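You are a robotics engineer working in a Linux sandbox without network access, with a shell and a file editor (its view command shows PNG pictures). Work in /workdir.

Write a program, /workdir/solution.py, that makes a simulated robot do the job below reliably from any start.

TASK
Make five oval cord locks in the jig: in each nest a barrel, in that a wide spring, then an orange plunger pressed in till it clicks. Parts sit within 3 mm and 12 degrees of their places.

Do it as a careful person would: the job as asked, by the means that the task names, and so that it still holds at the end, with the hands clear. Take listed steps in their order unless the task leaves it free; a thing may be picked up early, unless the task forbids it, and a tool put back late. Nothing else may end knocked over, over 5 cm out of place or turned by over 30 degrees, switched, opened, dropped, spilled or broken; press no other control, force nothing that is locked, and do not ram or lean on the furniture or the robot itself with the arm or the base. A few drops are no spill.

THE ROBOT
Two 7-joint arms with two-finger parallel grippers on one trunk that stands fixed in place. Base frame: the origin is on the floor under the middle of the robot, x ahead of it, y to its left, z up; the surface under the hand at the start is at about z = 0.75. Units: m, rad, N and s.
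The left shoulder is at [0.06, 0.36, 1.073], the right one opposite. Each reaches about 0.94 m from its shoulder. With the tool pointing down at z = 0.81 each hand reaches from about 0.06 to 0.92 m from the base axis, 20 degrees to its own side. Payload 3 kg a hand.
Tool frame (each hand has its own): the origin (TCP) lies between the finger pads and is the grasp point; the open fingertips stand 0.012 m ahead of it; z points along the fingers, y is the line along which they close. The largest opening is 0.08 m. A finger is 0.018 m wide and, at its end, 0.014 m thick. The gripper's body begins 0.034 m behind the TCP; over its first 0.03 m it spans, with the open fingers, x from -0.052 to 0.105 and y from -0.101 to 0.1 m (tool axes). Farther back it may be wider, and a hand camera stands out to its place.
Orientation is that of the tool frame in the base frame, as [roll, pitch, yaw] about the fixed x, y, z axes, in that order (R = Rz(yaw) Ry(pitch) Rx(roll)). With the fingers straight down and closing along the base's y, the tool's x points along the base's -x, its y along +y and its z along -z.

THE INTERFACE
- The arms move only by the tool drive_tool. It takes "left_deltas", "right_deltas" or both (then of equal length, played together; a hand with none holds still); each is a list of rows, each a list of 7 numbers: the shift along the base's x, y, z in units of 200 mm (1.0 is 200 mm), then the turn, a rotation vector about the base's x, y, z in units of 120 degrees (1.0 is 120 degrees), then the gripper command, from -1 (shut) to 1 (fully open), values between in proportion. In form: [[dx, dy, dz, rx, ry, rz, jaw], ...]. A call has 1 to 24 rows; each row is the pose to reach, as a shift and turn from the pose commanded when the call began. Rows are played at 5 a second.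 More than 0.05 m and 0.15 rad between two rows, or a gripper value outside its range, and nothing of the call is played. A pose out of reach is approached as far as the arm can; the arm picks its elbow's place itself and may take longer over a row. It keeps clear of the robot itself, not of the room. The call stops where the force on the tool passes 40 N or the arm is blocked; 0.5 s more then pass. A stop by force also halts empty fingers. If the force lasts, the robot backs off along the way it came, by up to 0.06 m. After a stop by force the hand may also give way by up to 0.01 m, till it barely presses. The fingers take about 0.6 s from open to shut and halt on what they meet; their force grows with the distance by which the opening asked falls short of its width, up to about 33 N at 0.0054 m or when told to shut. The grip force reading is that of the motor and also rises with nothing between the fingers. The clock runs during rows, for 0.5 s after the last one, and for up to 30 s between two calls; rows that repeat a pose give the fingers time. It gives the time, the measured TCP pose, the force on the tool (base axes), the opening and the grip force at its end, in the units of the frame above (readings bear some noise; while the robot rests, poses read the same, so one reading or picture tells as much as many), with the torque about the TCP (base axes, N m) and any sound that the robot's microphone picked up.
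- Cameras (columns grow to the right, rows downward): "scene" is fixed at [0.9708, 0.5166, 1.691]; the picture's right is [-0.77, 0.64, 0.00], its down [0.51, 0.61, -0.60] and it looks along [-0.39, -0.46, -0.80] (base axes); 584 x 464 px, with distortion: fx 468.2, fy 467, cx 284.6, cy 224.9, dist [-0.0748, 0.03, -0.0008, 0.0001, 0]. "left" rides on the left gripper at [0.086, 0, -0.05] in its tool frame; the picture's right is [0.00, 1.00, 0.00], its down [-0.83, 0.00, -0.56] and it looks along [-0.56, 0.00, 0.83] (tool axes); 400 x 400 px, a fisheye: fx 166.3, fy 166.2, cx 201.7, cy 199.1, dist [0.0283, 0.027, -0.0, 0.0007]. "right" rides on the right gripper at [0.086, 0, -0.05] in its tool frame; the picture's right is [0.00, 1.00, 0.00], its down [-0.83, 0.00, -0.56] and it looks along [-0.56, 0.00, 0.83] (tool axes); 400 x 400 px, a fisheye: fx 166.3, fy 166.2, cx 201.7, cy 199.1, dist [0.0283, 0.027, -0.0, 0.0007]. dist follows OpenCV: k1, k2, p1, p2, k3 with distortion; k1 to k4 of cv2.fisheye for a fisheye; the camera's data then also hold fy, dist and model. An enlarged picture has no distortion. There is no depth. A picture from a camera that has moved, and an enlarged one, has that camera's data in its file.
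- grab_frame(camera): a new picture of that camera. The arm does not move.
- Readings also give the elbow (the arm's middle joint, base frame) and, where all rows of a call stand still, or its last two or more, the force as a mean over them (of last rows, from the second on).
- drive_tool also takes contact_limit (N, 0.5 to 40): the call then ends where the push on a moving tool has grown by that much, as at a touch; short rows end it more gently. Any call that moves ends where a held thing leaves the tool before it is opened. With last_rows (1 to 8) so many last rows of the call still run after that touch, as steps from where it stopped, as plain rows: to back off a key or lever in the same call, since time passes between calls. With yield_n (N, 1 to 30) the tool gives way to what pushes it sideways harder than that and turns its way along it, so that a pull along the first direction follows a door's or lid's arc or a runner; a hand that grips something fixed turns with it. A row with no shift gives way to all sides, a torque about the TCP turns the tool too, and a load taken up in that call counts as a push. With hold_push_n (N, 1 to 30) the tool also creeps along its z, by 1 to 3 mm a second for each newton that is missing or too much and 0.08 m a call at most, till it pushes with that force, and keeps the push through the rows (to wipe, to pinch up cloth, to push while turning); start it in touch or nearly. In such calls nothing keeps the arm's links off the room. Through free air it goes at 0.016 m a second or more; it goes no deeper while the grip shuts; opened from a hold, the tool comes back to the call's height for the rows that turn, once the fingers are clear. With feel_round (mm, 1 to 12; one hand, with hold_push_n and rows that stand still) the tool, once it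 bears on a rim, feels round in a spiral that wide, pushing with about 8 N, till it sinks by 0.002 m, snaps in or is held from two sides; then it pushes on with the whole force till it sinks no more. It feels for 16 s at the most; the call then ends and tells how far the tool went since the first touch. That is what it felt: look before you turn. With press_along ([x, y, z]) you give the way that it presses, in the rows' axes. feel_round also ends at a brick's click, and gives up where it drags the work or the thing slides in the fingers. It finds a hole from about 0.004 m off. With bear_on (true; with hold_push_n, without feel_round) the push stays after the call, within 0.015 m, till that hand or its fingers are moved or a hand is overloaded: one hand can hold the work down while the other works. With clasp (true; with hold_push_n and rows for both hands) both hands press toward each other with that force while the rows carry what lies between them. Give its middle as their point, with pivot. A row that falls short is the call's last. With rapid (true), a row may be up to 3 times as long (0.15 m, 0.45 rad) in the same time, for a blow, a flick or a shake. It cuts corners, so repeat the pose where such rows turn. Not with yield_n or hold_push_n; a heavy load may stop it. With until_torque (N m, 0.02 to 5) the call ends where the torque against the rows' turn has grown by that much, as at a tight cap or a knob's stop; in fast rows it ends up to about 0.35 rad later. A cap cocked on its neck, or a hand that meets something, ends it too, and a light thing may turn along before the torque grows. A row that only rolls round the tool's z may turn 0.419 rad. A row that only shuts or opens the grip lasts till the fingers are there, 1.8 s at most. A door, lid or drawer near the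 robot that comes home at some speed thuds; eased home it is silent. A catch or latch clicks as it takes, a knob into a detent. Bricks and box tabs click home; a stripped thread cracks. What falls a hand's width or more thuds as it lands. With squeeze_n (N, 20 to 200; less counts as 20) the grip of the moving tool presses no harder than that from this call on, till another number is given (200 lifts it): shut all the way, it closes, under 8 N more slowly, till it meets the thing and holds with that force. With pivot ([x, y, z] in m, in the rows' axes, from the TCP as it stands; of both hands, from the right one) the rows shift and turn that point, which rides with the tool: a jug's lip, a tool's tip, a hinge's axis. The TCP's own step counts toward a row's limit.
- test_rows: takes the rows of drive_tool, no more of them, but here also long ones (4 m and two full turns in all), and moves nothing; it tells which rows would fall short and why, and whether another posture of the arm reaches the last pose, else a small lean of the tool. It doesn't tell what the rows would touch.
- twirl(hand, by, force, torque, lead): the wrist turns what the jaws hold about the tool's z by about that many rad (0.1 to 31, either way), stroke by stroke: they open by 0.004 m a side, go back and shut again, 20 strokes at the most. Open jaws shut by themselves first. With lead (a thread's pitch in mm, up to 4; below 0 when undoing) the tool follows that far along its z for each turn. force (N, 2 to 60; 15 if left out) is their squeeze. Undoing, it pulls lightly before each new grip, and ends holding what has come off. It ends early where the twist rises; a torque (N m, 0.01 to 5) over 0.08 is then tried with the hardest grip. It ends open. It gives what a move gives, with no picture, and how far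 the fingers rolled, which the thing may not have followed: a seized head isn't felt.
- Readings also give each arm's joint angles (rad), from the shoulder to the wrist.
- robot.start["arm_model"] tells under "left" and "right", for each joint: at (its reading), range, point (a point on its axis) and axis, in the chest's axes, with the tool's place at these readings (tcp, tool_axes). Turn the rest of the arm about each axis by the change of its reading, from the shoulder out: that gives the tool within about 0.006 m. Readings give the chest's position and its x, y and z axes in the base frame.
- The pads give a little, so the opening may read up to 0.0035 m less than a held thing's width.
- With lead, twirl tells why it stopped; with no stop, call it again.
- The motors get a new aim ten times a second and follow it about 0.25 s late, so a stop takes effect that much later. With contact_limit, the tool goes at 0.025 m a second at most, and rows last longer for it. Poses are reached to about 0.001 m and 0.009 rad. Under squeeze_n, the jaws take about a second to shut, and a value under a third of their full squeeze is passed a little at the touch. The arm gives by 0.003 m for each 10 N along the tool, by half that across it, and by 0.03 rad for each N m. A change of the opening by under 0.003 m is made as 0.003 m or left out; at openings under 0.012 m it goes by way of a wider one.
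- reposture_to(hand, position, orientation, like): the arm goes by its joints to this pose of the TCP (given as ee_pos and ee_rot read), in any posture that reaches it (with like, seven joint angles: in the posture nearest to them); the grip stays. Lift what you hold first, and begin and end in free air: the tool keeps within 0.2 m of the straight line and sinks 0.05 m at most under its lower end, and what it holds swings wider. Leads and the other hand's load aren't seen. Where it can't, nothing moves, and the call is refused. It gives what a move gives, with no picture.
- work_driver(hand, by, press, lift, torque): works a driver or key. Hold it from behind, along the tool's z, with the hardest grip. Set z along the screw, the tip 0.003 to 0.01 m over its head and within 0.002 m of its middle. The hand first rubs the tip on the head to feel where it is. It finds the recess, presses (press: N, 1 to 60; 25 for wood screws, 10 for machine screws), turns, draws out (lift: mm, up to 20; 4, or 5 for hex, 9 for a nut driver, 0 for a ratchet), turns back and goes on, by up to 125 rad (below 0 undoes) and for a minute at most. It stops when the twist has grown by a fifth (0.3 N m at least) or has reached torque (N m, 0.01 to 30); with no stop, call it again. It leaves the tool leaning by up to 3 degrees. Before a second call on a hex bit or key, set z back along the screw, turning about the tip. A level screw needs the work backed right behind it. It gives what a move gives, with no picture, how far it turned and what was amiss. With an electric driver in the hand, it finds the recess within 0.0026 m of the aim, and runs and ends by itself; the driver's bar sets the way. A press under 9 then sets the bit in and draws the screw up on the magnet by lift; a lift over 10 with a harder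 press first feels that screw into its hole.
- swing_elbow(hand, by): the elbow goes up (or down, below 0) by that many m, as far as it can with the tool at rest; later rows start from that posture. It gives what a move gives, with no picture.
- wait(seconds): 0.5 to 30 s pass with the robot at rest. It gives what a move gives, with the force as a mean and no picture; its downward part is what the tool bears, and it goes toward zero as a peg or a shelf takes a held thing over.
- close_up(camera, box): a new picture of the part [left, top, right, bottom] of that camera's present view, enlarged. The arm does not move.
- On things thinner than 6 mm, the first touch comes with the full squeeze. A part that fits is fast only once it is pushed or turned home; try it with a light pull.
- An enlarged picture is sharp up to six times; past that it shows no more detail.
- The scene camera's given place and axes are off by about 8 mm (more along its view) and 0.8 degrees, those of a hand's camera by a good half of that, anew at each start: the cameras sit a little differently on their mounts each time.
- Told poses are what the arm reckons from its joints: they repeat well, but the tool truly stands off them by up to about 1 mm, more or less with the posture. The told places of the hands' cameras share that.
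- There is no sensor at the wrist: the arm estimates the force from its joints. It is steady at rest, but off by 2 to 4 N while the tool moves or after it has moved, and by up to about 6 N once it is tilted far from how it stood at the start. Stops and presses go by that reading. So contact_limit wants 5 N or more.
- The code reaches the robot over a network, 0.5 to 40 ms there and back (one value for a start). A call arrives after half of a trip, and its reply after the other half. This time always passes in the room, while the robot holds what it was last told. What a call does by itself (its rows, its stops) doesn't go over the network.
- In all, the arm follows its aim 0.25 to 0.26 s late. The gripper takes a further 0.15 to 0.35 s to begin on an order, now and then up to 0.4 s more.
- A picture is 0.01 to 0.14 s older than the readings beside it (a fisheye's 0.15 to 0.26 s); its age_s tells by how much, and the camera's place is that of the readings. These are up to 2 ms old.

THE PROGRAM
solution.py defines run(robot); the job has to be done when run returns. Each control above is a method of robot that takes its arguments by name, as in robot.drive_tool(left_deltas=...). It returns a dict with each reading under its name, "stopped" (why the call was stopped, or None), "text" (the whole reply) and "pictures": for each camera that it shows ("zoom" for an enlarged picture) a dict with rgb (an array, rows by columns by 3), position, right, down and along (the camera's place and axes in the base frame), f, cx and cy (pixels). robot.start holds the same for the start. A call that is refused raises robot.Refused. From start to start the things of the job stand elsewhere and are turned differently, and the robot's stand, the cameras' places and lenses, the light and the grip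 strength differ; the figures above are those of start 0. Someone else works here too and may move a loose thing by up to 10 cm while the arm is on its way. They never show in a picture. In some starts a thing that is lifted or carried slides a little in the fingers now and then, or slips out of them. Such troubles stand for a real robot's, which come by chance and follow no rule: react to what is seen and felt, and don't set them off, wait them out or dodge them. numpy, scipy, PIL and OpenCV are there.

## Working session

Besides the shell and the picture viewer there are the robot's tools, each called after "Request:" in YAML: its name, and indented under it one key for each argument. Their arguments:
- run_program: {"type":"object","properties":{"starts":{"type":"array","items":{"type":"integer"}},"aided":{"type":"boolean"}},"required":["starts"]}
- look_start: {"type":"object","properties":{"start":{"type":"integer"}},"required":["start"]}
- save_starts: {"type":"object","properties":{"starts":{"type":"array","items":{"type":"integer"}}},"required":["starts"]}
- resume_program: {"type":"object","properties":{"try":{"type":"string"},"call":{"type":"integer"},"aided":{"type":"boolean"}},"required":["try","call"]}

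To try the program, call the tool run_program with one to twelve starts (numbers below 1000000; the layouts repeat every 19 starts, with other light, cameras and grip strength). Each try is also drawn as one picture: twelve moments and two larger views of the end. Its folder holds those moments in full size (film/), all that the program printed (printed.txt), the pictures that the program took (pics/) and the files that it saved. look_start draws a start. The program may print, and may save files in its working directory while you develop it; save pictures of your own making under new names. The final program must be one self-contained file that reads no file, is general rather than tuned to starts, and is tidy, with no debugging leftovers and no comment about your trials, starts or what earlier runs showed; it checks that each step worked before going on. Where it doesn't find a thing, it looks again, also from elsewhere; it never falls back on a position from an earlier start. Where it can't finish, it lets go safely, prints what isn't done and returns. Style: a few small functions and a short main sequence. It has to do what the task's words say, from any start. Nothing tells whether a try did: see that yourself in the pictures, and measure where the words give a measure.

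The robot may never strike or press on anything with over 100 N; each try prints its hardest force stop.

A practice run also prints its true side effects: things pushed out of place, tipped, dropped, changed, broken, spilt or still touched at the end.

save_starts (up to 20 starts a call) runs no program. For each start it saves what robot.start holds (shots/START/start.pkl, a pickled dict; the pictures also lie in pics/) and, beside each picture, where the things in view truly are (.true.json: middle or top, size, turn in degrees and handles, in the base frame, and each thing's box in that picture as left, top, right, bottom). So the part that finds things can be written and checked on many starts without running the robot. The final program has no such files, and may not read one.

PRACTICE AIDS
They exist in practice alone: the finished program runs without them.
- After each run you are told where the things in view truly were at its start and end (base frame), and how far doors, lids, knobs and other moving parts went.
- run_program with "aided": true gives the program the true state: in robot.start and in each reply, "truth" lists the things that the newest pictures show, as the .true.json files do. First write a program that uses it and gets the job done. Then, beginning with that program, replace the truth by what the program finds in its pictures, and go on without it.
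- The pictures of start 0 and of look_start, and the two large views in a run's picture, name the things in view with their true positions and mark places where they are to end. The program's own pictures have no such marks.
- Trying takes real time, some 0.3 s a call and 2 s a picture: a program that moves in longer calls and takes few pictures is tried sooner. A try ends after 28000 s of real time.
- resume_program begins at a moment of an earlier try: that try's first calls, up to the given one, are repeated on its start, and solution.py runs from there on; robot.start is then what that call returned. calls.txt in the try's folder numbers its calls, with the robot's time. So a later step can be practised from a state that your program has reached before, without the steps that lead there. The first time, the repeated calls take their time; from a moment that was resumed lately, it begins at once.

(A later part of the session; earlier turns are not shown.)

Request:
run_program:
  starts: [0,6,12,14,16,17]
  aided: true

```text
start 0: the program ran to its end; ended at 1592 s after 644 calls; force stops 0; side effects: none; picture: runs/016_start0/film.png
truly, at the start (base frame, m): oval barrel middle [0.656, 0.218, 0.775], turned 25.0 degrees; wide spring middle [0.724, 0.228, 0.766], turned -26.0 degrees; oval barrel middle [0.533, 0.02, 0.773], turned -158.0 degrees; wide spring middle [0.576, 0.06, 0.766], turned 131.0 degrees; oval barrel middle [0.58, 0.22, 0.775], turned -50.0 degrees; wide spring middle [0.585, 0.337, 0.766], turned -128.0 degrees; oval barrel middle [0.599, 0.282, 0.775], turned -89.0 degrees; wide spring middle [0.655, 0.254, 0.768], turned -150.0 degrees; oval barrel middle [0.48, -0.122, 0.76], turned 81.0 degrees; wide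 spring middle [0.528, 0.113, 0.766], turned -102.0 degrees; oval plunger middle [0.592, -0.216, 0.766], turned -11.0 degrees; oval plunger middle [0.544, -0.259, 0.766], turned 39.0 degrees; oval plunger middle [0.692, -0.193, 0.766], turned 57.0 degrees; oval plunger middle [0.498, -0.262, 0.759], turned -16.0 degrees; oval plunger middle [0.653, -0.237, 0.766], turned -164.0 degrees; cord lock barrel middle [0.736, 0.402, 0.758], turned -149.0 degrees
truly, at the end (base frame, m): oval barrel middle [0.685, 0.121, 0.785], turned -89.0 degrees; oval barrel middle [0.686, 0.03, 0.785], turned 90.0 degrees; wide spring middle [0.685, -0.062, 0.781], turned 38.0 degrees; oval barrel middle [0.686, -0.016, 0.785], turned -89.0 degrees; wide spring middle [0.685, 0.122, 0.781], turned 116.0 degrees; oval barrel middle [0.686, 0.076, 0.785], turned -90.0 degrees; wide spring middle [0.686, 0.076, 0.781], turned 111.0 degrees; oval barrel middle [0.684, -0.062, 0.785], turned -90.0 degrees; wide spring middle [0.686, -0.017, 0.781], turned 171.0 degrees; oval plunger middle [0.686, 0.076, 0.803], turned 90.0 degrees; oval plunger middle [0.686, -0.016, 0.803], turned 91.0 degrees; oval plunger middle [0.685, 0.121, 0.803], turned 91.0 degrees; oval plunger middle [0.684, -0.062, 0.803], turned 88.0 degrees; oval plunger middle [0.686, 0.03, 0.803], turned 89.0 degrees; tall cupboard left door middle [0.358, -0.751, 0.956], turned to 0.0 degrees (shut 0.0, open 100.0); cord lock leaflet middle [0.767, -0.441, 0.883], turned -166.0 degrees
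truly, parts that move: tall cupboard left door turns from 0 (shut) to 100 (open) degrees: 0 at the start, 0 to 0 on the way, 0 at the end
Looking again: the barrel is not where it was seen.
Looking again: the right hand did not arrive (stopped in row 8 (right hand): the arm was blocked (forearm on something outside); the commanded pose is now the measured one).
Looking again: the right hand did not arrive (stopped in row 5 (right hand): the arm was blocked; the commanded pose is now the measured one).
Looking again: the right hand did not arrive (stopped in row 5 (right hand): the arm was blocked; the commanded pose is now the measured one).
Looking again: the right hand did not arrive (stopped in row 13 (right hand): the arm was blocked; the commanded pose is now the measured one).
All five cord locks are made.
time 1592 pics 199 cpu 419

start 6: the program ran to its end; ended at 1081 s after 486 calls; force stops 0; side effects: none; picture: runs/016_start6/film.png
truly, at the start (base frame, m): oval barrel middle [0.653, 0.048, 0.773], turned -83.0 degrees; wide spring middle [0.785, 0.152, 0.766], turned 159.0 degrees; oval barrel middle [0.58, 0.156, 0.773], turned -177.0 degrees; wide spring middle [0.677, 0.134, 0.768], turned -56.0 degrees; oval barrel middle [0.583, 0.009, 0.773], turned -78.0 degrees; wide spring middle [0.648, 0.323, 0.757], turned -116.0 degrees; oval barrel middle [0.619, 0.102, 0.773], turned 135.0 degrees; wide spring middle [0.775, 0.193, 0.766], turned 124.0 degrees; oval barrel middle [0.628, -0.259, 0.773], turned 158.0 degrees; wide spring middle [0.566, -0.146, 0.766], turned 154.0 degrees; oval plunger middle [0.654, -0.205, 0.766], turned 6.0 degrees; oval plunger middle [0.598, -0.305, 0.766], turned -149.0 degrees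; oval plunger middle [0.636, -0.124, 0.766], turned 20.0 degrees; oval plunger middle [0.63, 0.005, 0.766], turned 31.0 degrees; oval plunger middle [0.539, -0.304, 0.759], turned 169.0 degrees; cord lock barrel middle [0.786, 0.352, 0.758], turned -149.0 degrees
truly, at the end (base frame, m): oval barrel middle [0.736, 0.071, 0.785], turned -89.0 degrees; wide spring middle [0.735, 0.072, 0.781], turned -173.0 degrees; oval barrel middle [0.735, -0.066, 0.785], turned 89.0 degrees; wide spring middle [0.735, 0.027, 0.781], turned -157.0 degrees; oval barrel middle [0.736, -0.019, 0.785], turned -90.0 degrees; oval barrel middle [0.735, 0.027, 0.785], turned 90.0 degrees; oval barrel middle [0.735, -0.112, 0.785], turned 90.0 degrees; wide spring middle [0.736, -0.112, 0.781], turned 33.0 degrees; oval plunger middle [0.736, -0.019, 0.803], turned 91.0 degrees; oval plunger middle [0.735, -0.112, 0.803], turned 90.0 degrees; oval plunger middle [0.735, 0.027, 0.803], turned 91.0 degrees; oval plunger middle [0.736, 0.071, 0.803], turned 92.0 degrees; oval plunger middle [0.735, -0.066, 0.803], turned 92.0 degrees; tall cupboard left door middle [0.408, -0.801, 0.956], turned to 0.0 degrees (shut 0.0, open 100.0)
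truly, parts that move: tall cupboard left door turns from 0 (shut) to 100 (open) degrees: 0 at the start, 0 to 0 on the way, 0 at the end
All five cord locks are made.
time 1081 pics 145 cpu 198

start 12: the program ran to its end; ended at 1357 s after 576 calls; force stops 0; side effects: none; picture: runs/016_start12/film.png
truly, at the start (base frame, m): oval barrel middle [0.578, -0.084, 0.762], turned -83.0 degrees; wide spring middle [0.823, 0.114, 0.766], turned -154.0 degrees; oval barrel middle [0.861, 0.167, 0.76], turned 96.0 degrees; wide spring middle [0.659, 0.017, 0.766], turned -156.0 degrees; oval barrel middle [0.726, -0.118, 0.773], turned -41.0 degrees; wide spring middle [0.706, 0.27, 0.757], turned -134.0 degrees; oval barrel middle [0.616, -0.189, 0.773], turned 38.0 degrees; wide spring middle [0.741, 0.151, 0.768], turned 35.0 degrees; oval barrel middle [0.641, -0.14, 0.773], turned -49.0 degrees; wide spring middle [0.639, -0.012, 0.766], turned -97.0 degrees; oval plunger middle [0.694, -0.274, 0.766], turned 59.0 degrees; oval plunger middle [0.763, -0.293, 0.766], turned 36.0 degrees; oval plunger middle [0.65, -0.068, 0.766], turned 53.0 degrees; oval plunger middle [0.625, -0.366, 0.766], turned 172.0 degrees; oval plunger middle [0.585, -0.267, 0.757], turned 14.0 degrees; cord lock board middle [0.725, -0.07, 0.759], turned -90.0 degrees
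truly, at the end (base frame, m): oval barrel middle [0.786, -0.116, 0.785], turned -90.0 degrees; wide spring middle [0.786, 0.022, 0.781], turned -171.0 degrees; oval barrel middle [0.786, 0.022, 0.785], turned 90.0 degrees; oval barrel middle [0.785, -0.023, 0.785], turned -90.0 degrees; oval barrel middle [0.784, -0.161, 0.785], turned -90.0 degrees; wide spring middle [0.785, -0.023, 0.781], turned 32.0 degrees; oval barrel middle [0.786, -0.07, 0.785], turned -90.0 degrees; oval plunger middle [0.786, -0.07, 0.803], turned 91.0 degrees; oval plunger middle [0.786, -0.116, 0.803], turned 91.0 degrees; oval plunger middle [0.786, 0.022, 0.803], turned 90.0 degrees; oval plunger middle [0.784, -0.161, 0.803], turned 86.0 degrees; oval plunger middle [0.785, -0.023, 0.803], turned -89.0 degrees; tall cupboard left door middle [0.458, -0.851, 0.956], turned to 0.0 degrees (shut 0.0, open 100.0)
truly, parts that move: tall cupboard left door turns from 0 (shut) to 100 (open) degrees: 0 at the start, 0 to 0 on the way, 0 at the end
Looking again: no barrel is in sight.
All five cord locks are made.
time 1357 pics 168 cpu 310

start 14: the program ran to its end; ended at 1201 s after 524 calls; force stops 0; side effects: none; picture: runs/016_start14/film.png
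truly, at the start (base frame, m): oval barrel middle [0.729, 0.26, 0.775], turned 134.0 degrees; wide spring middle [0.614, 0.086, 0.766], turned 71.0 degrees; oval barrel middle [0.594, 0.046, 0.773], turned -83.0 degrees; wide spring middle [0.678, 0.283, 0.768], turned -175.0 degrees; oval barrel middle [0.784, 0.243, 0.773], turned 163.0 degrees; wide spring middle [0.675, 0.392, 0.757], turned -30.0 degrees; oval barrel middle [0.654, -0.156, 0.773], turned 73.0 degrees; wide spring middle [0.551, 0.18, 0.757], turned -91.0 degrees; oval barrel middle [0.593, -0.109, 0.773], turned -36.0 degrees; wide spring middle [0.599, 0.289, 0.766], turned 172.0 degrees; oval plunger middle [0.646, -0.076, 0.766], turned 73.0 degrees; oval plunger middle [0.567, -0.069, 0.766], turned 3.0 degrees; oval plunger middle [0.672, 0.029, 0.766], turned -15.0 degrees; oval plunger middle [0.663, -0.232, 0.766], turned 146.0 degrees; oval plunger middle [0.548, -0.001, 0.757], turned -166.0 degrees; cord lock board middle [0.675, 0.03, 0.759], turned -90.0 degrees
truly, at the end (base frame, m): oval barrel middle [0.735, 0.075, 0.785], turned 91.0 degrees; wide spring middle [0.736, -0.062, 0.781], turned -45.0 degrees; oval barrel middle [0.736, 0.121, 0.785], turned -90.0 degrees; wide spring middle [0.735, 0.074, 0.781], turned 110.0 degrees; oval barrel middle [0.736, -0.016, 0.785], turned 90.0 degrees; oval barrel middle [0.736, -0.062, 0.785], turned 90.0 degrees; wide spring middle [0.735, 0.031, 0.781], turned -126.0 degrees; oval barrel middle [0.736, 0.029, 0.785], turned -90.0 degrees; wide spring middle [0.735, 0.121, 0.781], turned -148.0 degrees; oval plunger middle [0.736, -0.016, 0.803], turned 90.0 degrees; oval plunger middle [0.736, 0.029, 0.803], turned 90.0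 degrees; oval plunger middle [0.736, 0.121, 0.803], turned 86.0 degrees; oval plunger middle [0.736, -0.062, 0.803], turned 90.0 degrees; oval plunger middle [0.735, 0.075, 0.803], turned 91.0 degrees; tall cupboard left door middle [0.408, -0.751, 0.956], turned to 0.0 degrees (shut 0.0, open 100.0)
truly, parts that move: tall cupboard left door turns from 0 (shut) to 100 (open) degrees: 0 at the start, 0 to 0 on the way, 0 at the end
All five cord locks are made.
time 1201 pics 148 cpu 209

start 16: the program ran to its end; ended at 1774 s after 723 calls; force stops 0; side effects: none; picture: runs/016_start16/film.png
truly, at the start (base frame, m): oval barrel middle [0.475, 0.18, 0.773], turned 101.0 degrees; wide spring middle [0.552, 0.305, 0.768], turned 160.0 degrees; oval barrel middle [0.425, -0.152, 0.76], turned 89.0 degrees; wide spring middle [0.582, 0.108, 0.766], turned -145.0 degrees; oval barrel middle [0.491, 0.267, 0.773], turned -68.0 degrees; wide spring middle [0.547, 0.419, 0.757], turned -85.0 degrees; oval barrel middle [0.425, -0.076, 0.76], turned 97.0 degrees; wide spring middle [0.448, 0.313, 0.756], turned -92.0 degrees; oval barrel middle [0.526, 0.13, 0.773], turned -162.0 degrees; wide spring middle [0.521, 0.086, 0.766], turned 60.0 degrees; oval plunger middle [0.593, -0.091, 0.766], turned -7.0 degrees; oval plunger middle [0.655, -0.19, 0.766], turned -138.0 degrees; oval plunger middle [0.56, 0.066, 0.766], turned -133.0 degrees; oval plunger middle [0.66, -0.141, 0.766], turned -10.0 degrees; oval plunger middle [0.519, -0.181, 0.766], turned -108.0 degrees; cord lock leaflet middle [0.715, -0.39, 0.883], turned -165.0 degrees
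truly, at the end (base frame, m): oval barrel middle [0.636, 0.126, 0.785], turned 90.0 degrees; oval barrel middle [0.636, -0.011, 0.785], turned -91.0 degrees; oval barrel middle [0.636, 0.172, 0.785], turned -90.0 degrees; wide spring middle [0.636, 0.172, 0.781], turned -169.0 degrees; oval barrel middle [0.636, 0.035, 0.785], turned -89.0 degrees; wide spring middle [0.636, 0.125, 0.781], turned 56.0 degrees; oval barrel middle [0.635, 0.081, 0.785], turned -90.0 degrees; wide spring middle [0.635, -0.011, 0.781], turned -41.0 degrees; oval plunger middle [0.636, 0.035, 0.803], turned 89.0 degrees; oval plunger middle [0.636, 0.126, 0.803], turned 90.0 degrees; oval plunger middle [0.635, 0.081, 0.803], turned 91.0 degrees; oval plunger middle [0.636, 0.172, 0.803], turned 90.0 degrees; oval plunger middle [0.636, -0.011, 0.803], turned 88.0 degrees; tall cupboard left door middle [0.308, -0.701, 0.956], turned to 0.0 degrees (shut 0.0, open 100.0); cord lock leaflet middle [0.715, -0.39, 0.883], turned -165.0 degrees; cord lock barrel middle [0.686, 0.452, 0.758], turned -149.0 degrees
truly, parts that move: tall cupboard left door turns from 0 (shut) to 100 (open) degrees: 0 at the start, 0 to 0 on the way, 0 at the end
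Looking again: the spring has moved.
Looking again: the right hand did not arrive (out of reach).
Looking again: no grip on the plunger is free.
All five cord locks are made.
time 1774 pics 223 cpu 425

start 17: the program ran to its end; ended at 1158 s after 518 calls; force stops 0; side effects: none; picture: runs/016_start17/film.png
truly, at the start (base frame, m): oval barrel middle [0.565, 0.138, 0.773], turned -43.0 degrees; wide spring middle [0.584, 0.069, 0.766], turned 174.0 degrees; oval barrel middle [0.635, -0.15, 0.773], turned 169.0 degrees; wide spring middle [0.649, 0.158, 0.766], turned 156.0 degrees; oval barrel middle [0.674, 0.095, 0.773], turned 94.0 degrees; wide spring middle [0.609, 0.308, 0.766], turned -102.0 degrees; oval barrel middle [0.528, -0.217, 0.76], turned -74.0 degrees; wide spring middle [0.57, 0.178, 0.766], turned 70.0 degrees; oval barrel middle [0.605, -0.076, 0.773], turned -56.0 degrees; wide spring middle [0.577, -0.021, 0.766], turned -166.0 degrees; oval plunger middle [0.698, -0.271, 0.766], turned 177.0 degrees; oval plunger middle [0.589, -0.141, 0.766], turned -24.0 degrees; oval plunger middle [0.627, 0.012, 0.766], turned -60.0 degrees; oval plunger middle [0.738, -0.154, 0.766], turned 17.0 degrees; oval plunger middle [0.588, -0.26, 0.766], turned -139.0 degrees; cord lock board middle [0.675, 0.03, 0.759], turned -90.0 degrees
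truly, at the end (base frame, m): oval barrel middle [0.735, 0.03, 0.785], turned -89.0 degrees; wide spring middle [0.735, -0.015, 0.781], turned 82.0 degrees; oval barrel middle [0.735, -0.015, 0.785], turned 90.0 degrees; oval barrel middle [0.735, 0.121, 0.785], turned 90.0 degrees; wide spring middle [0.735, 0.121, 0.781], turned -96.0 degrees; oval barrel middle [0.736, -0.062, 0.785], turned 89.0 degrees; oval barrel middle [0.736, 0.075, 0.785], turned -90.0 degrees; wide spring middle [0.736, -0.062, 0.781], turned 87.0 degrees; oval plunger middle [0.736, -0.062, 0.803], turned 89.0 degrees; oval plunger middle [0.736, 0.075, 0.803], turned 90.0 degrees; oval plunger middle [0.735, 0.121, 0.803], turned 92.0 degrees; oval plunger middle [0.735, 0.03, 0.803], turned 88.0 degrees; oval plunger middle [0.735, -0.015, 0.803], turned 88.0 degrees; tall cupboard left door middle [0.408, -0.751, 0.956], turned to 0.0 degrees (shut 0.0, open 100.0)
truly, parts that move: tall cupboard left door turns from 0 (shut) to 100 (open) degrees: 0 at the start, 0 to 0 on the way, 0 at the end
All five cord locks are made.
time 1158 pics 151 cpu 211
```

```bash
cd /workdir && ls && ls runs 2>/dev/null | tail -30; cat mi.sh; wc -l src/*.py; grep -c NONE /tmp/mc1.txt /tmp/mc2.txt; wc -l /tmp/mc1.txt /tmp/mc2.txt
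```

```text
build.sh
calf.py
calf2.py
calj.py
data.py
devlib.py
devtail.py
dv.py
ed.py
fingers.pkl
layouts.pkl
lm.py
log.txt
mi.sh
mont.py
mounts.pkl
p1.py
p10.py
p11.py
p12.py
p13.py
p14.py
p15.py
p16.py
p2.py
p3.py
p4.py
p5.py
p6.py
p7.py
p8.py
p9.py
pics
pl.py
runs
shots
solution.py
src
src_v1
src_v2
start0
summ.py
sv.py
t0.py
t1.pkl
t1.py
t10.pkl
t10.py
t11.py
t12.py
t13.py
t2.py
t3.py
t4.py
t5.py
t6.py
t7.py
t8.py
t9.py
x1.py
008_start2
009_start1
009_start2
009_start3
009_start4
010_start1
010_start2
010_start3
010_start4
011_start3
012_start0
012_start13
012_start15
012_start5
012_start7
012_start8
013_start0
014_start10
014_start11
014_start13
014_start18
014_start5
014_start9
015_start18
016_start0
016_start12
016_start14
016_start16
016_start17
016_start6
#!/bin/sh
# mi.sh N runs... : N lines before each mishap
n=$1; shift
for r in "$@"; do for f in runs/$r/log.txt; do echo "== $f"; grep -v 'test:' $f | grep -B$n MISHAP | sed 's/the force on the tool changed by as much as was asked; the commanded pose now *l*//; s/; the commanded pose is now the measured one//' | cut -c1-190; done; done
  189 src/a_shapes.py
  159 src/b_vision.py
   80 src/c_find.py
   89 src/d_bench.py
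  211 src/e_arm.py
  109 src/f_plan.py
  343 src/g_main.py
 1180 total
/tmp/mc1.txt:20
/tmp/mc2.txt:18
  150 /tmp/mc1.txt
  150 /tmp/mc2.txt
  300 total
```

```bash
cd /workdir && cat src/a_shapes.py src/d_bench.py src/e_arm.py
```

```text
"""Assemble five oval cord locks in the jig: barrels, then springs, then plungers.

Lengths are in mm, angles in degrees, poses are 4x4 matrices.  A part's z axis points up
once it is fitted, its y axis lies along the oval's width, its x axis along the cord hole.
"""
from contextlib import suppress
from copy import copy
from dataclasses import dataclass
from functools import cache, cached_property
from itertools import pairwise, product

import cv2
import numpy as np
from numpy.lib.stride_tricks import sliding_window_view
from scipy.spatial.transform import Rotation

# ---------------------------------------------------------------- poses

inv, norm = np.linalg.inv, np.linalg.norm
UP = np.array([0.0, 0.0, 1.0])


def pose(place=(0, 0, 0), yaw=0.0, tilt=0.0, spin=0.0):
    """A pose from a place and turns about z, the new y and the new z."""
    out = np.eye(4)
    out[:3, :3] = Rotation.from_euler("ZYZ", [yaw, tilt, spin], degrees=True).as_matrix()
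    out[:3, 3] = place
    return out


def shifted(at, by):
    out = at.copy()
    out[:3, 3] += by
    return out


def turned(at, by):
    out = at.copy()
    out[:3, :3] = Rotation.from_rotvec(by, degrees=True).as_matrix() @ at[:3, :3]
    return out


def apply(at, points):
    return np.asarray(points, float) @ at[:3, :3].T + at[:3, 3]


def unit(v):
    return v / (np.linalg.norm(v, axis=-1, keepdims=True) + 1e-12)


def difference(a, b):
    """The shift and the rotation vector that lead from pose b to pose a."""
    turn = Rotation.from_matrix(a[:3, :3] @ b[:3, :3].T).as_rotvec(degrees=True)
    return a[:3, 3] - b[:3, 3], turn


def close(a, b, distance, angle):
    shift, turn = difference(a, b)
    return norm(shift) < distance and norm(turn) < angle


def tilt_of(at):
    return np.degrees(np.arccos(np.clip(at[2, 2], -1, 1)))


def bearing(v):
    return np.degrees(np.arctan2(v[1], v[0]))


# ---------------------------------------------------------------- shapes
# A shape's edges(eye) gives rows of a point and a short step along the visible edge there.


def trace(points):
    points = np.asarray(points, float)
    return np.hstack([(points[1:] + points[:-1]) / 2, np.diff(points, axis=0)])


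def ring(a, b, centre, count=32):
    t = (np.arange(count) + 0.5) * 2 * np.pi / count
    step = np.c_[-a * np.sin(t), b * np.cos(t), 0 * t] * 2 * np.pi / count
    return np.hstack([np.c_[a * np.cos(t), b * np.sin(t), 0 * t] + centre, step])


class Wireframe:
    def __init__(self, pieces):
        self.rows = np.vstack(pieces)

    def edges(self, eye):
        return self.rows


class OvalBody:
    """A turned profile of (z, half width), flattened to an oval, with a cord hole across it."""

    def __init__(self, name, colour, profile, flat, creases, hole, bore=((0, -1),)):
        self.name, self.colour, self.flat, self.bore = name, colour, flat, np.array(bore).T
        self.z, self.r = np.array(profile, float).T
        self.slopes = np.diff(self.r) / np.diff(self.z)
        self.rings = np.array([ring(r * flat, r, (0, 0, z)) for z, r in profile])
        t = np.linspace(0, 2 * np.pi, 21)
        y, z = hole[1] * np.cos(t), hole[0] + hole[1] * np.sin(t)
        rims = [trace(np.c_[side * flat * np.sqrt(r ** 2 - y ** 2), y, z]) for side in (1, -1)
                for r in (np.interp(z, self.z, self.r), np.interp(z, *self.bore)) if r[0] > 0]
        self.creases = np.vstack(rims + [ring(r * flat, r, (0, 0, z)) for z, r in creases])

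    def contains(self, points, skin=0.12):
        x, y, z = np.moveaxis(points, -1, 0)
        r = np.hypot(x / self.flat, y)
        return (r < np.interp(z, self.z, self.r, 0, 0) - skin) & (r > np.interp(z, *self.bore, -1) + skin)

    def edges(self, eye):
        squash = np.array([self.flat, 1, 1])
        ex, ey, ez = eye / squash
        z = np.arange(self.z[0] + 0.5, self.z[-1], 1.5)
        r, slope = np.interp(z, self.z, self.r), self.slopes[np.searchsorted(self.z, z) - 1]
        cosine = (r + slope * (ez - z)) / (np.hypot(ex, ey) + 1e-9)
        z, r, slope, cosine = np.array([z, r, slope, cosine])[:, abs(cosine) < 1]
        rows = [self.creases]
        for side in (1, -1):
            t = np.arctan2(ey, ex) + side * np.arccos(cosine)
            out = np.c_[self.flat * np.cos(t), np.sin(t)]
            rows.append(np.c_[r[:, None] * out, z, 1.5 * slope[:, None] * out, 1.5 + 0 * z])
        points = self.rings[..., :3] / squash
        outward = (points[..., :2] * ([ex, ey] - points[..., :2])).sum(-1) / self.r[:, None]
        slopes, rise = np.r_[1e3, self.slopes, -1e3][:, None], (ez - self.z)[:, None]
        rows.append(self.rings[(outward > slopes[:-1] * rise) != (outward > slopes[1:] * rise)])
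        rows = np.vstack(rows)
        rays = rows[:, :3] + np.r_[0.7, 1.5, 3:27:2][:, None, None] * unit(eye - rows[:, :3])
        return rows[~self.contains(rays).any(0)]


class Coil:
    """A wire that has risen to the given heights after the given turns."""

    def __init__(self, name, radius, wire, turns, heights):
        self.name, self.wire, self.flat = name, wire, 1.0
        self.z, self.r = np.array([heights[0] - wire, heights[-1] + wire]), np.full(2, radius + wire)
        t = np.linspace(0, turns[-1], 89)
        self.rows = trace(np.c_[radius * np.cos(2 * np.pi * t), radius * np.sin(2 * np.pi * t),
                                np.interp(t, turns, heights)])

    def edges(self, eye):
        points, steps = np.hsplit(self.rows, 2)
        aside = self.wire * unit(np.cross(steps, eye - points))
        return np.vstack([np.c_[points + aside, steps], np.c_[points - aside, -steps]])

    def glints(self, eye, up):
        """The stretches of wire that lie level enough to shine."""
        return self.rows[abs(unit(self.rows[:, 3:]) @ up) < 0.7]


class Sunk:
    """A shape that is hidden below a height."""

    def __init__(self, shape, level):
        self.shape, self.level = shape, level

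    def edges(self, eye):
        rows = self.shape.edges(eye)
        return rows[rows[:, 2] > self.level]


BARREL = OvalBody("barrel", "grey",
                  [(-14.5, 10.4), (-13.3, 11.2), (-7, 12.7), (0, 13), (7, 12.65), (14.5, 11.4)],
                  0.82, creases=[(-14.5, 10.4), (14.5, 11.4), (14.5, 9.35), (13.3, 8.5)],
                  hole=(1.8, 3.7), bore=[(-12, 8.5), (13.3, 8.5), (14.5, 9.35)])
PLUNGER = OvalBody("plunger", "orange",
                   [(-14, 7.1), (-12.6, 8.1), (6, 8.1), (6.01, 10.2), (12.5, 10.2), (14.1, 8.9)],
                   0.81, creases=[(6, 10.2)], hole=(-6.5, 3.3))
SPRING = Coil("spring", 5.48, 0.35, turns=[0, 0.7, 4.8, 5.5], heights=[-7.25, -6.45, 6.45, 7.25])
HELD_SPRING = copy(SPRING)  # near enough to be fitted by its edges, on any background
LAYERS = (BARREL, SPRING, PLUNGER)

NESTS = [46.0 * k for k in range(-2, 3)]
NEST = Wireframe([ring(12.2, 14.6, (0, 0, -4.8), 48)])
JIG_CORNERS = np.array([(30, 125, 0), (-30, 125, 0), (-30, -125, 0), (30, -125, 0)])
JIG = Wireframe([ring(12.2, 14.6, (0, y, 0)) for y in NESTS]
                + [trace(np.linspace(a, b, int(norm(a - b) / 4)))
                   for a, b in zip(JIG_CORNERS, np.roll(JIG_CORNERS, 1, 0))])
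# The edges of a finger that the hand's camera sees; tool axes, y counted from the pad's face.
FINGER_EDGES = np.array([[(7.62, 1.5, 10.32), (7.7, 12, 10.36)], [(8.83, 9.39, -5.49), (8.76, 9.35, 9)],
                         [(9, 14.09, -5.5), (8.95, 14, 9)], [(8, 8.01, -6.12), (-8, 7.9, -6.2)],
                         [(-8.54, 0.51, -5.78), (-8.66, 7.51, -5.92)],
                         [(9.14, 16.34, -7.8), (9.68, 21.19, -15.91)],
                         [(-9.11, 8.96, -8.02), (-9.78, 14.05, -16.99)]])

FINGERS = Wireframe([trace(np.linspace(*(edge + [0, 40, 0]) * [1, side, 1], 7))
                     for edge in FINGER_EDGES for side in (1, -1)])

# ---------------------------------------------------------------- the workplace

TABLE = 750.0
JIG_HEIGHT = 30.7


def box(x0, x1, y0, y1, z=0):
    return np.array([(x0, y0, z), (x1, y0, z), (x1, y1, z), (x0, y1, z)], float)


# The fixed things of the workplace, as their tops in the frame of the jig's top.
FIXTURES = {"board": box(-175, 55, -320, 320, -22),
            "jig": JIG_CORNERS,
            "dish rim": ring(86, 86, (-50, 225, -13.5))[:, :3],
            "dish floor": ring(76, 76, (-50, 225, -19.8))[:, :3],
            "fringe of the heap": box(94, 400, 60, 400, -22),
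            "heap": box(110, 400, 60, 400, -14),
            "bowl": ring(110, 110, (150, 465, 25))[:, :3],
            "stock box": [(x, y, 110) for x, y in [(75, -288), (53, -264), (70, 63), (95, 86),
                                                   (420, 69), (400, -305)]],
            "leaflet": [(-160, -445, 235), (330, -325, 235), (330, -900, 235), (-160, -900, 235)]}
SEARCH_AREA = box(-220, 200, -395, 425)
SET_DOWN_AREA = box(-150, -70, -240, 120)


class Bench:
    """Where the jig stands, which parts lie about or are fitted, and how high everything is."""
    ORIGIN = np.array([0, -1000])

    def __init__(self):
        self.jig, self.loose, self.nests = None, [], {y: [] for y in NESTS}
        self.clicked, self.setbacks = set(), []
        self.floor = np.full((2000, 1400), TABLE, np.float32)

    def lay_out(self, jig):
        self.jig, self.floor[:] = jig, jig[2, 3] - JIG_HEIGHT
        for top in FIXTURES.values():
            self.paint(self.floor, apply(jig, top))

    def paint(self, heights, points):
        hull = cv2.convexHull(np.rint(points[:, :2] - self.ORIGIN).astype(np.int32))
        cv2.fillConvexPoly(heights, hull, points[:, 2].max())

    def heights(self, margin, without=None):
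        """A map of the tops of all things, each grown sideways by a margin."""
        tops = np.zeros_like(self.floor)
        for part in sum(self.nests.values(), [part for part in self.loose if part.score > SURE]):
            if part is not without and part.points[:, 2].max() > self.under(tops, part.place):
                self.paint(tops, part.points)
        disc = cv2.getStructuringElement(cv2.MORPH_ELLIPSE, (2 * margin + 1,) * 2)
        return cv2.dilate(np.maximum(tops, self.floor), disc)

    def under(self, heights, points):
        x, y = np.moveaxis((points[..., :2] - self.ORIGIN + 0.5).astype(int), -1, 0)
        return heights[y.clip(0, len(heights) - 1), x.clip(0, heights.shape[1] - 1)]

    def gaps(self, heights, tools, hand):
        """For each tool pose, how far the hand's points stay above the heights."""
        points = hand @ tools[:, :3, :3].transpose(0, 2, 1) + tools[:, None, :3, 3]
        return (points[..., 2] - self.under(heights, points)).min(1)

    def spots(self, area, step):
        """Points on the floor, in a grid over an area of the jig's frame."""
        (x0, y0, _), (x1, y1, _) = area.min(0), area.max(0) + 1
        points = apply(self.jig, list(product(np.arange(x0, x1, step), np.arange(y0, y1, step), [0])))
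        return np.c_[points[:, :2], self.under(self.floor, points)]

    def nest_at(self, point, within=14):
        return next((y for y in NESTS if norm((apply(self.jig, (0, y, 0)) - point)[:2]) < within), None)

    def waiting_for(self, shape):
        return [nest for nest, parts in self.nests.items() if len(parts) == LAYERS.index(shape)]

    def setbacks_at(self, part):
        """The poses at which an attempt near a part has failed."""
        return np.reshape([at for at in self.setbacks if norm(at[:3, 3] - part.place) < 20], (-1, 4, 4))

    def in_sight(self, view, part, margin):
        return self.nest_at(part.place) is None and view.shows(view.project(part.points), margin).all()

    def note(self, view):
        """Add the loose parts that a picture shows to those that are known."""
        spots = self.spots(SEARCH_AREA, 30)
        around = np.array(list(product(range(-15, 16, 5), range(-15, 16, 5), [10])))
        found = [rough_fit(shape, view, spot, 17)
                 for spot in busy_spots(view, spots[spots[:, 2] < self.jig[2, 3] + 1])
                 for shape in LAYERS if colour_share(shape, view, spot + around) > 0.05]
        self.loose = distinct(self.loose + [p for p in found if p.score > SEEN and self.in_sight(view, p, 2)])

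# ---------------------------------------------------------------- the arms


class Mishap(Exception):
    """A step did not go as it should."""


def tool_pose(place, yaw=0.0, lean=0.0):
    """Fingers down; a lean above 0 tips them forward and lowers the hand's camera."""
    return pose(place, yaw, 180 - lean)


def slab(profile, y0, y1, step):
    """Points on a line of (x, z) corners that is drawn out along y."""
    corners = np.array(profile, float)
    line = np.vstack([np.linspace(a, b, int(norm(a - b) / step) + 2) for a, b in pairwise(corners)])
    return np.array([(x, y, z) for x, z in line for y in np.linspace(y0, y1, (y1 - y0) // step + 2)])


# The hand's underside in tool axes; for a finger, y is counted from the face of the opened pad.
FINGER = np.vstack([slab([(-9, -6), (-9, 12), (9, 12), (9, -6)], -4, 14, 5),
                    slab([(-10, -14), (-9, -8), (9, -8), (10, -14)], 8, 18, 11),
                    slab([(-11, -37), (-10, -18), (10, -18), (11, -37)], 12, 26, 9)])
HAND = np.vstack([slab([(-30, -90), (-19, -36), (19, -36), (30, -90)], -101, 101, 15),
                  slab([(-53, -90), (-53, -48), (-29, -48)], -45, 45, 15),
                  slab([(30, -80), (75, -66), (97, -52), (112, -73), (80, -110)], -22, 22, 12),
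                  slab([(-55, -270), (-55, -90), (55, -90), (55, -270)], -55, 55, 25)])
PLAY = 7  # how much wider than a part the fingers open


def fingers(opening):
    return np.vstack([(FINGER + [0, opening / 2, 0]) * [1, side, 1] for side in (1, -1)])


class Arm:
    def __init__(self, robot, side, bench):
        self.robot, self.side, self.bench, self.reading = robot, side, bench, robot.start
        self.other, self.opening = None, 80
        model, self.lens = robot.start["arm_model"][side], robot.start["pictures"][side]
        self.shoulder = 1000 * (np.array(robot.start["chest position"]) + model["point"][0])
        self.wrist_middle = np.degrees(np.mean(model["range"][6]))
        self.home = tool_pose([380, 1.17 * self.shoulder[1], TABLE + 300])
        camera = pose(1000 * np.array(self.lens["position"]))
        axes = np.transpose([self.lens[axis] for axis in ("right", "down", "along")])
        camera[:3, :3] = Rotation.from_matrix(axes).as_matrix()
        self.mount = inv(self.tool) @ camera

    @property
    def tool(self):
        at = pose(1000 * np.array(self.reading[self.side + "_ee_pos"]))
        at[:3, :3] = Rotation.from_euler("xyz", self.reading[self.side + "_ee_rot"]).as_matrix()
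        return at

    @property
    def width(self):
        return 1000 * self.reading[self.side + "_grip_width"]

    @property
    def holding(self):
        return self.opening == 0 and self.width > 5

    @property
    def parked(self):
        return close(self.tool, self.home, 10, 10)

    def yaw(self, tools):
        """The easiest yaw at the tools' places, and how far they are twisted from it."""
        easiest = bearing((tools[..., :3, 3] - self.shoulder).T) - self.wrist_middle
        return easiest, (bearing(tools[..., :3, 1].T) + 90 - easiest) % 360 - 180

    def strain(self, tools):
        """How awkward tool poses are; infinite where they are clearly out of reach."""
        along = tools[..., :3, 2]
        wrist = tools[..., :3, 3] - 207 * along - self.shoulder
        stretch = np.hypot(norm(np.cross(wrist, along), axis=-1) - 88, (wrist * along).sum(-1))
        twist = abs(self.yaw(tools)[1])
        tip = 1 + along[..., 2]
        cost = 4 * tip + (tip / 0.53) ** 6 + (stretch / 700) ** 20 + (twist / 150) ** 4
        return np.where((stretch < 708) & (twist < 170), cost, np.inf)

    def rows(self, tools):
        steps = (difference(tool, self.tool) for tool in tools)
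        return {self.side + "_deltas": [np.r_[shift / 200, turn / 120, self.opening / 40 - 1].tolist()
                                        for shift, turn in steps]}

    def play(self, tools, **options):
        """Move through tool poses; tell why the arm stopped, if it did."""
        for first in range(0, len(tools) - 1, 23):
            some = tools[first:first + 24]
            self.reading = self.robot.drive_tool(**self.rows(some), **options)
            if any(sound in str(self.reading.get("heard")) for sound in ("snap", "click")):
                self.bench.clicked.add(self.bench.nest_at(self.tool[:3, 3], 23))
            if self.reading["stopped"] or not close(self.tool, some[-1], 12, 5):
                return self.reading["stopped"] or "out of reach"
        return None

    def grip(self, opening):
        self.opening = opening
        self.play([self.tool] * 5)

    def route(self, start, goal):
        """Tool poses that lead up, across and down to a goal, clear of everything."""
        twist = sum(self.yaw(goal)) - sum(self.yaw(start))
        shift, tip = difference(turned(goal, -twist * UP), start)
        count = int(max(norm(shift) / (12 if self.holding else 40), np.hypot(twist, norm(tip)) / 7)) + 2
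        way = np.array([turned(turned(shifted(start, s * shift), s * tip), s * twist * UP)
                        for s in np.linspace(0, 1, count)])
        hand = np.vstack([HAND, fingers(self.width), fingers(self.opening) + 18 * UP * self.holding])
        heights = np.maximum(self.bench.heights(6), TABLE + 38)
        safe = (way[:, 2, 3] - self.bench.gaps(heights, way, hand)).max() + 8
        way[:, 2, 3] = way[:, 2, 3].clip(safe)
        return [*straight(start, way[0], 25), *way, *straight(way[-1], goal, 25)]

    def can_visit(self, goals):
        """Whether the arm reaches the goals in turn, with some twist and bend of the wrist to spare."""
        self.get_ready()
        tools = []
        for start, goal in pairwise([self.tool, *goals]):
            way = self.route(start, goal)
            spare = 3 * np.sign(self.yaw(goal)[1]) * UP + 5 * unit(np.cross(goal[:3, 3] - self.shoulder, UP))
            tools += [way[int(k)] for k in np.linspace(1, len(way) - 1, 24 // len(goals) - 1)]
            tools.append(turned(goal, spare))
        return "every row is in reach" in self.robot.test_rows(**self.rows(tools))["text"]

    def follow(self, tools):
        stopped = self.play([*tools, *[tools[-1]] * 3])
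        if stopped == "out of reach" and not self.holding:
            self.untangle()
        if stopped or not close(self.tool, tools[-1], 4, 3):
            raise Mishap(f"the {self.side} hand did not arrive ({stopped or 'it fell short'})")

    def untangle(self):
        """Back off into free air, and there take the arm's first posture again."""
        free = np.array([420, 0.6 * self.shoulder[1], TABLE + 330])
        self.lift(50)
        if self.play(self.route(self.tool, tool_pose(free))):
            self.play(straight(self.tool, shifted(self.tool, free - self.tool[:3, 3]), 25))
        with suppress(self.robot.Refused):
            self.reading = self.robot.reposture_to(
                hand=self.side, position=(free / 1000).tolist(), orientation=[np.pi, 0, np.pi],
                like=list(self.robot.start[self.side + "_joint angles"]))

    def get_ready(self):
        """Have the other arm make room, and straighten out an upper arm that has rolled over."""
        self.other.park()
        if abs(self.reading[self.side + "_joint angles"][2]) > 1.5 and not self.holding:
            self.untangle()

    def travel(self, goal):
        self.get_ready()
        self.follow(self.route(self.tool, goal))

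    def park(self):
        if not self.parked:
            self.follow(self.route(self.tool, self.home))

    def lift(self, height):
        self.play(straight(self.tool, shifted(self.tool, height * UP), 10))

    def lower(self, goal, step, force=6):
        """Go down to a goal unless something is in the way; tell how much is left."""
        self.play(straight(self.tool, goal, step), contact_limit=force)
        return self.tool[2, 3] - goal[2, 3]

    def look(self, point, radius):
        """An enlarged picture of the surroundings of a point."""
        camera = self.tool @ self.mount
        seen, lens = apply(inv(camera), point), self.lens
        angle = np.arccos(unit(seen)[2])
        middle = unit(seen[:2]) * lens["f"] * angle * np.polyval([*lens["dist"][::-1], 1], angle ** 2)
        half = int(np.clip(lens["f"] * np.arctan(radius / norm(seen)), 34, 150))
        u, v = np.clip(middle + [lens["cx"], lens["cy"]], half, len(lens["rgb"]) - half).astype(int).tolist()
        reply = self.robot.close_up(camera=self.side, box=[u - half, v - half, u + half, v + half])
        zoom = reply["pictures"]["zoom"]
        return View(zoom["rgb"], camera, zoom["f"], (zoom["cx"], zoom["cy"]))

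    def watch(self, point, radius, offset):
        """Look at a point with the hand at an offset from it, or as near to that as it can be."""
        tool = tool_pose(point + offset)
        while self.strain(tool) > 0.9:
            tool = shifted(tool, 10 * unit((self.shoulder - tool[:3, 3]) * [1, 1, 0]))
        gap = self.bench.gaps(self.bench.heights(10), tool[None], np.vstack([HAND, fingers(80)]))[0]
        self.opening = 80
        self.travel(shifted(tool, max(0, 12 - gap) * UP))
        return self.look(point, radius)

    def calibrate(self):
        """Learn how the camera really sits from how it sees the open fingers against the board."""
        for y in (0, 80, -80, 160):
            self.travel(tool_pose(apply(self.bench.jig, (-150, y + self.shoulder[1] / 5, 55))))
            tool, camera = self.tool, self.tool @ self.mount
            views = [self.look(apply(tool, (0, side * 48, -2)), 26) for side in (1, -1)]
            guesses = [shifted(tool, depth * camera[:3, 2]) for depth in np.arange(-12, 13, 1.5)]
            guesses = [at for view in views for at in slide(FINGERS, view, guesses, 16, 17, 0.5, camera[:3, 2])]
            seen, score = best_fit(FINGERS, views, guesses, (9, 9, 9, 1, 1, 1))
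            if score > 0.55:
                self.mount = inv(refine(FINGERS, views, seen, LOOSE, reach=0.4)) @ camera
                return
        raise Mishap(f"the {self.side} camera does not show the fingers")


def straight(start, goal, step):
    shift, turn = difference(goal, start)
    count = int(max(norm(shift) / step, norm(turn) / 7)) + 1
    return [turned(shifted(start, s * shift), s * turn) for s in np.arange(count + 1) / count]


def nearest_arm(arms, point):
    """The arm on that side; near the middle, the one that is at work."""
    return min(arms, key=lambda arm: norm(point - arm.shoulder) + 40 * arm.parked)
```

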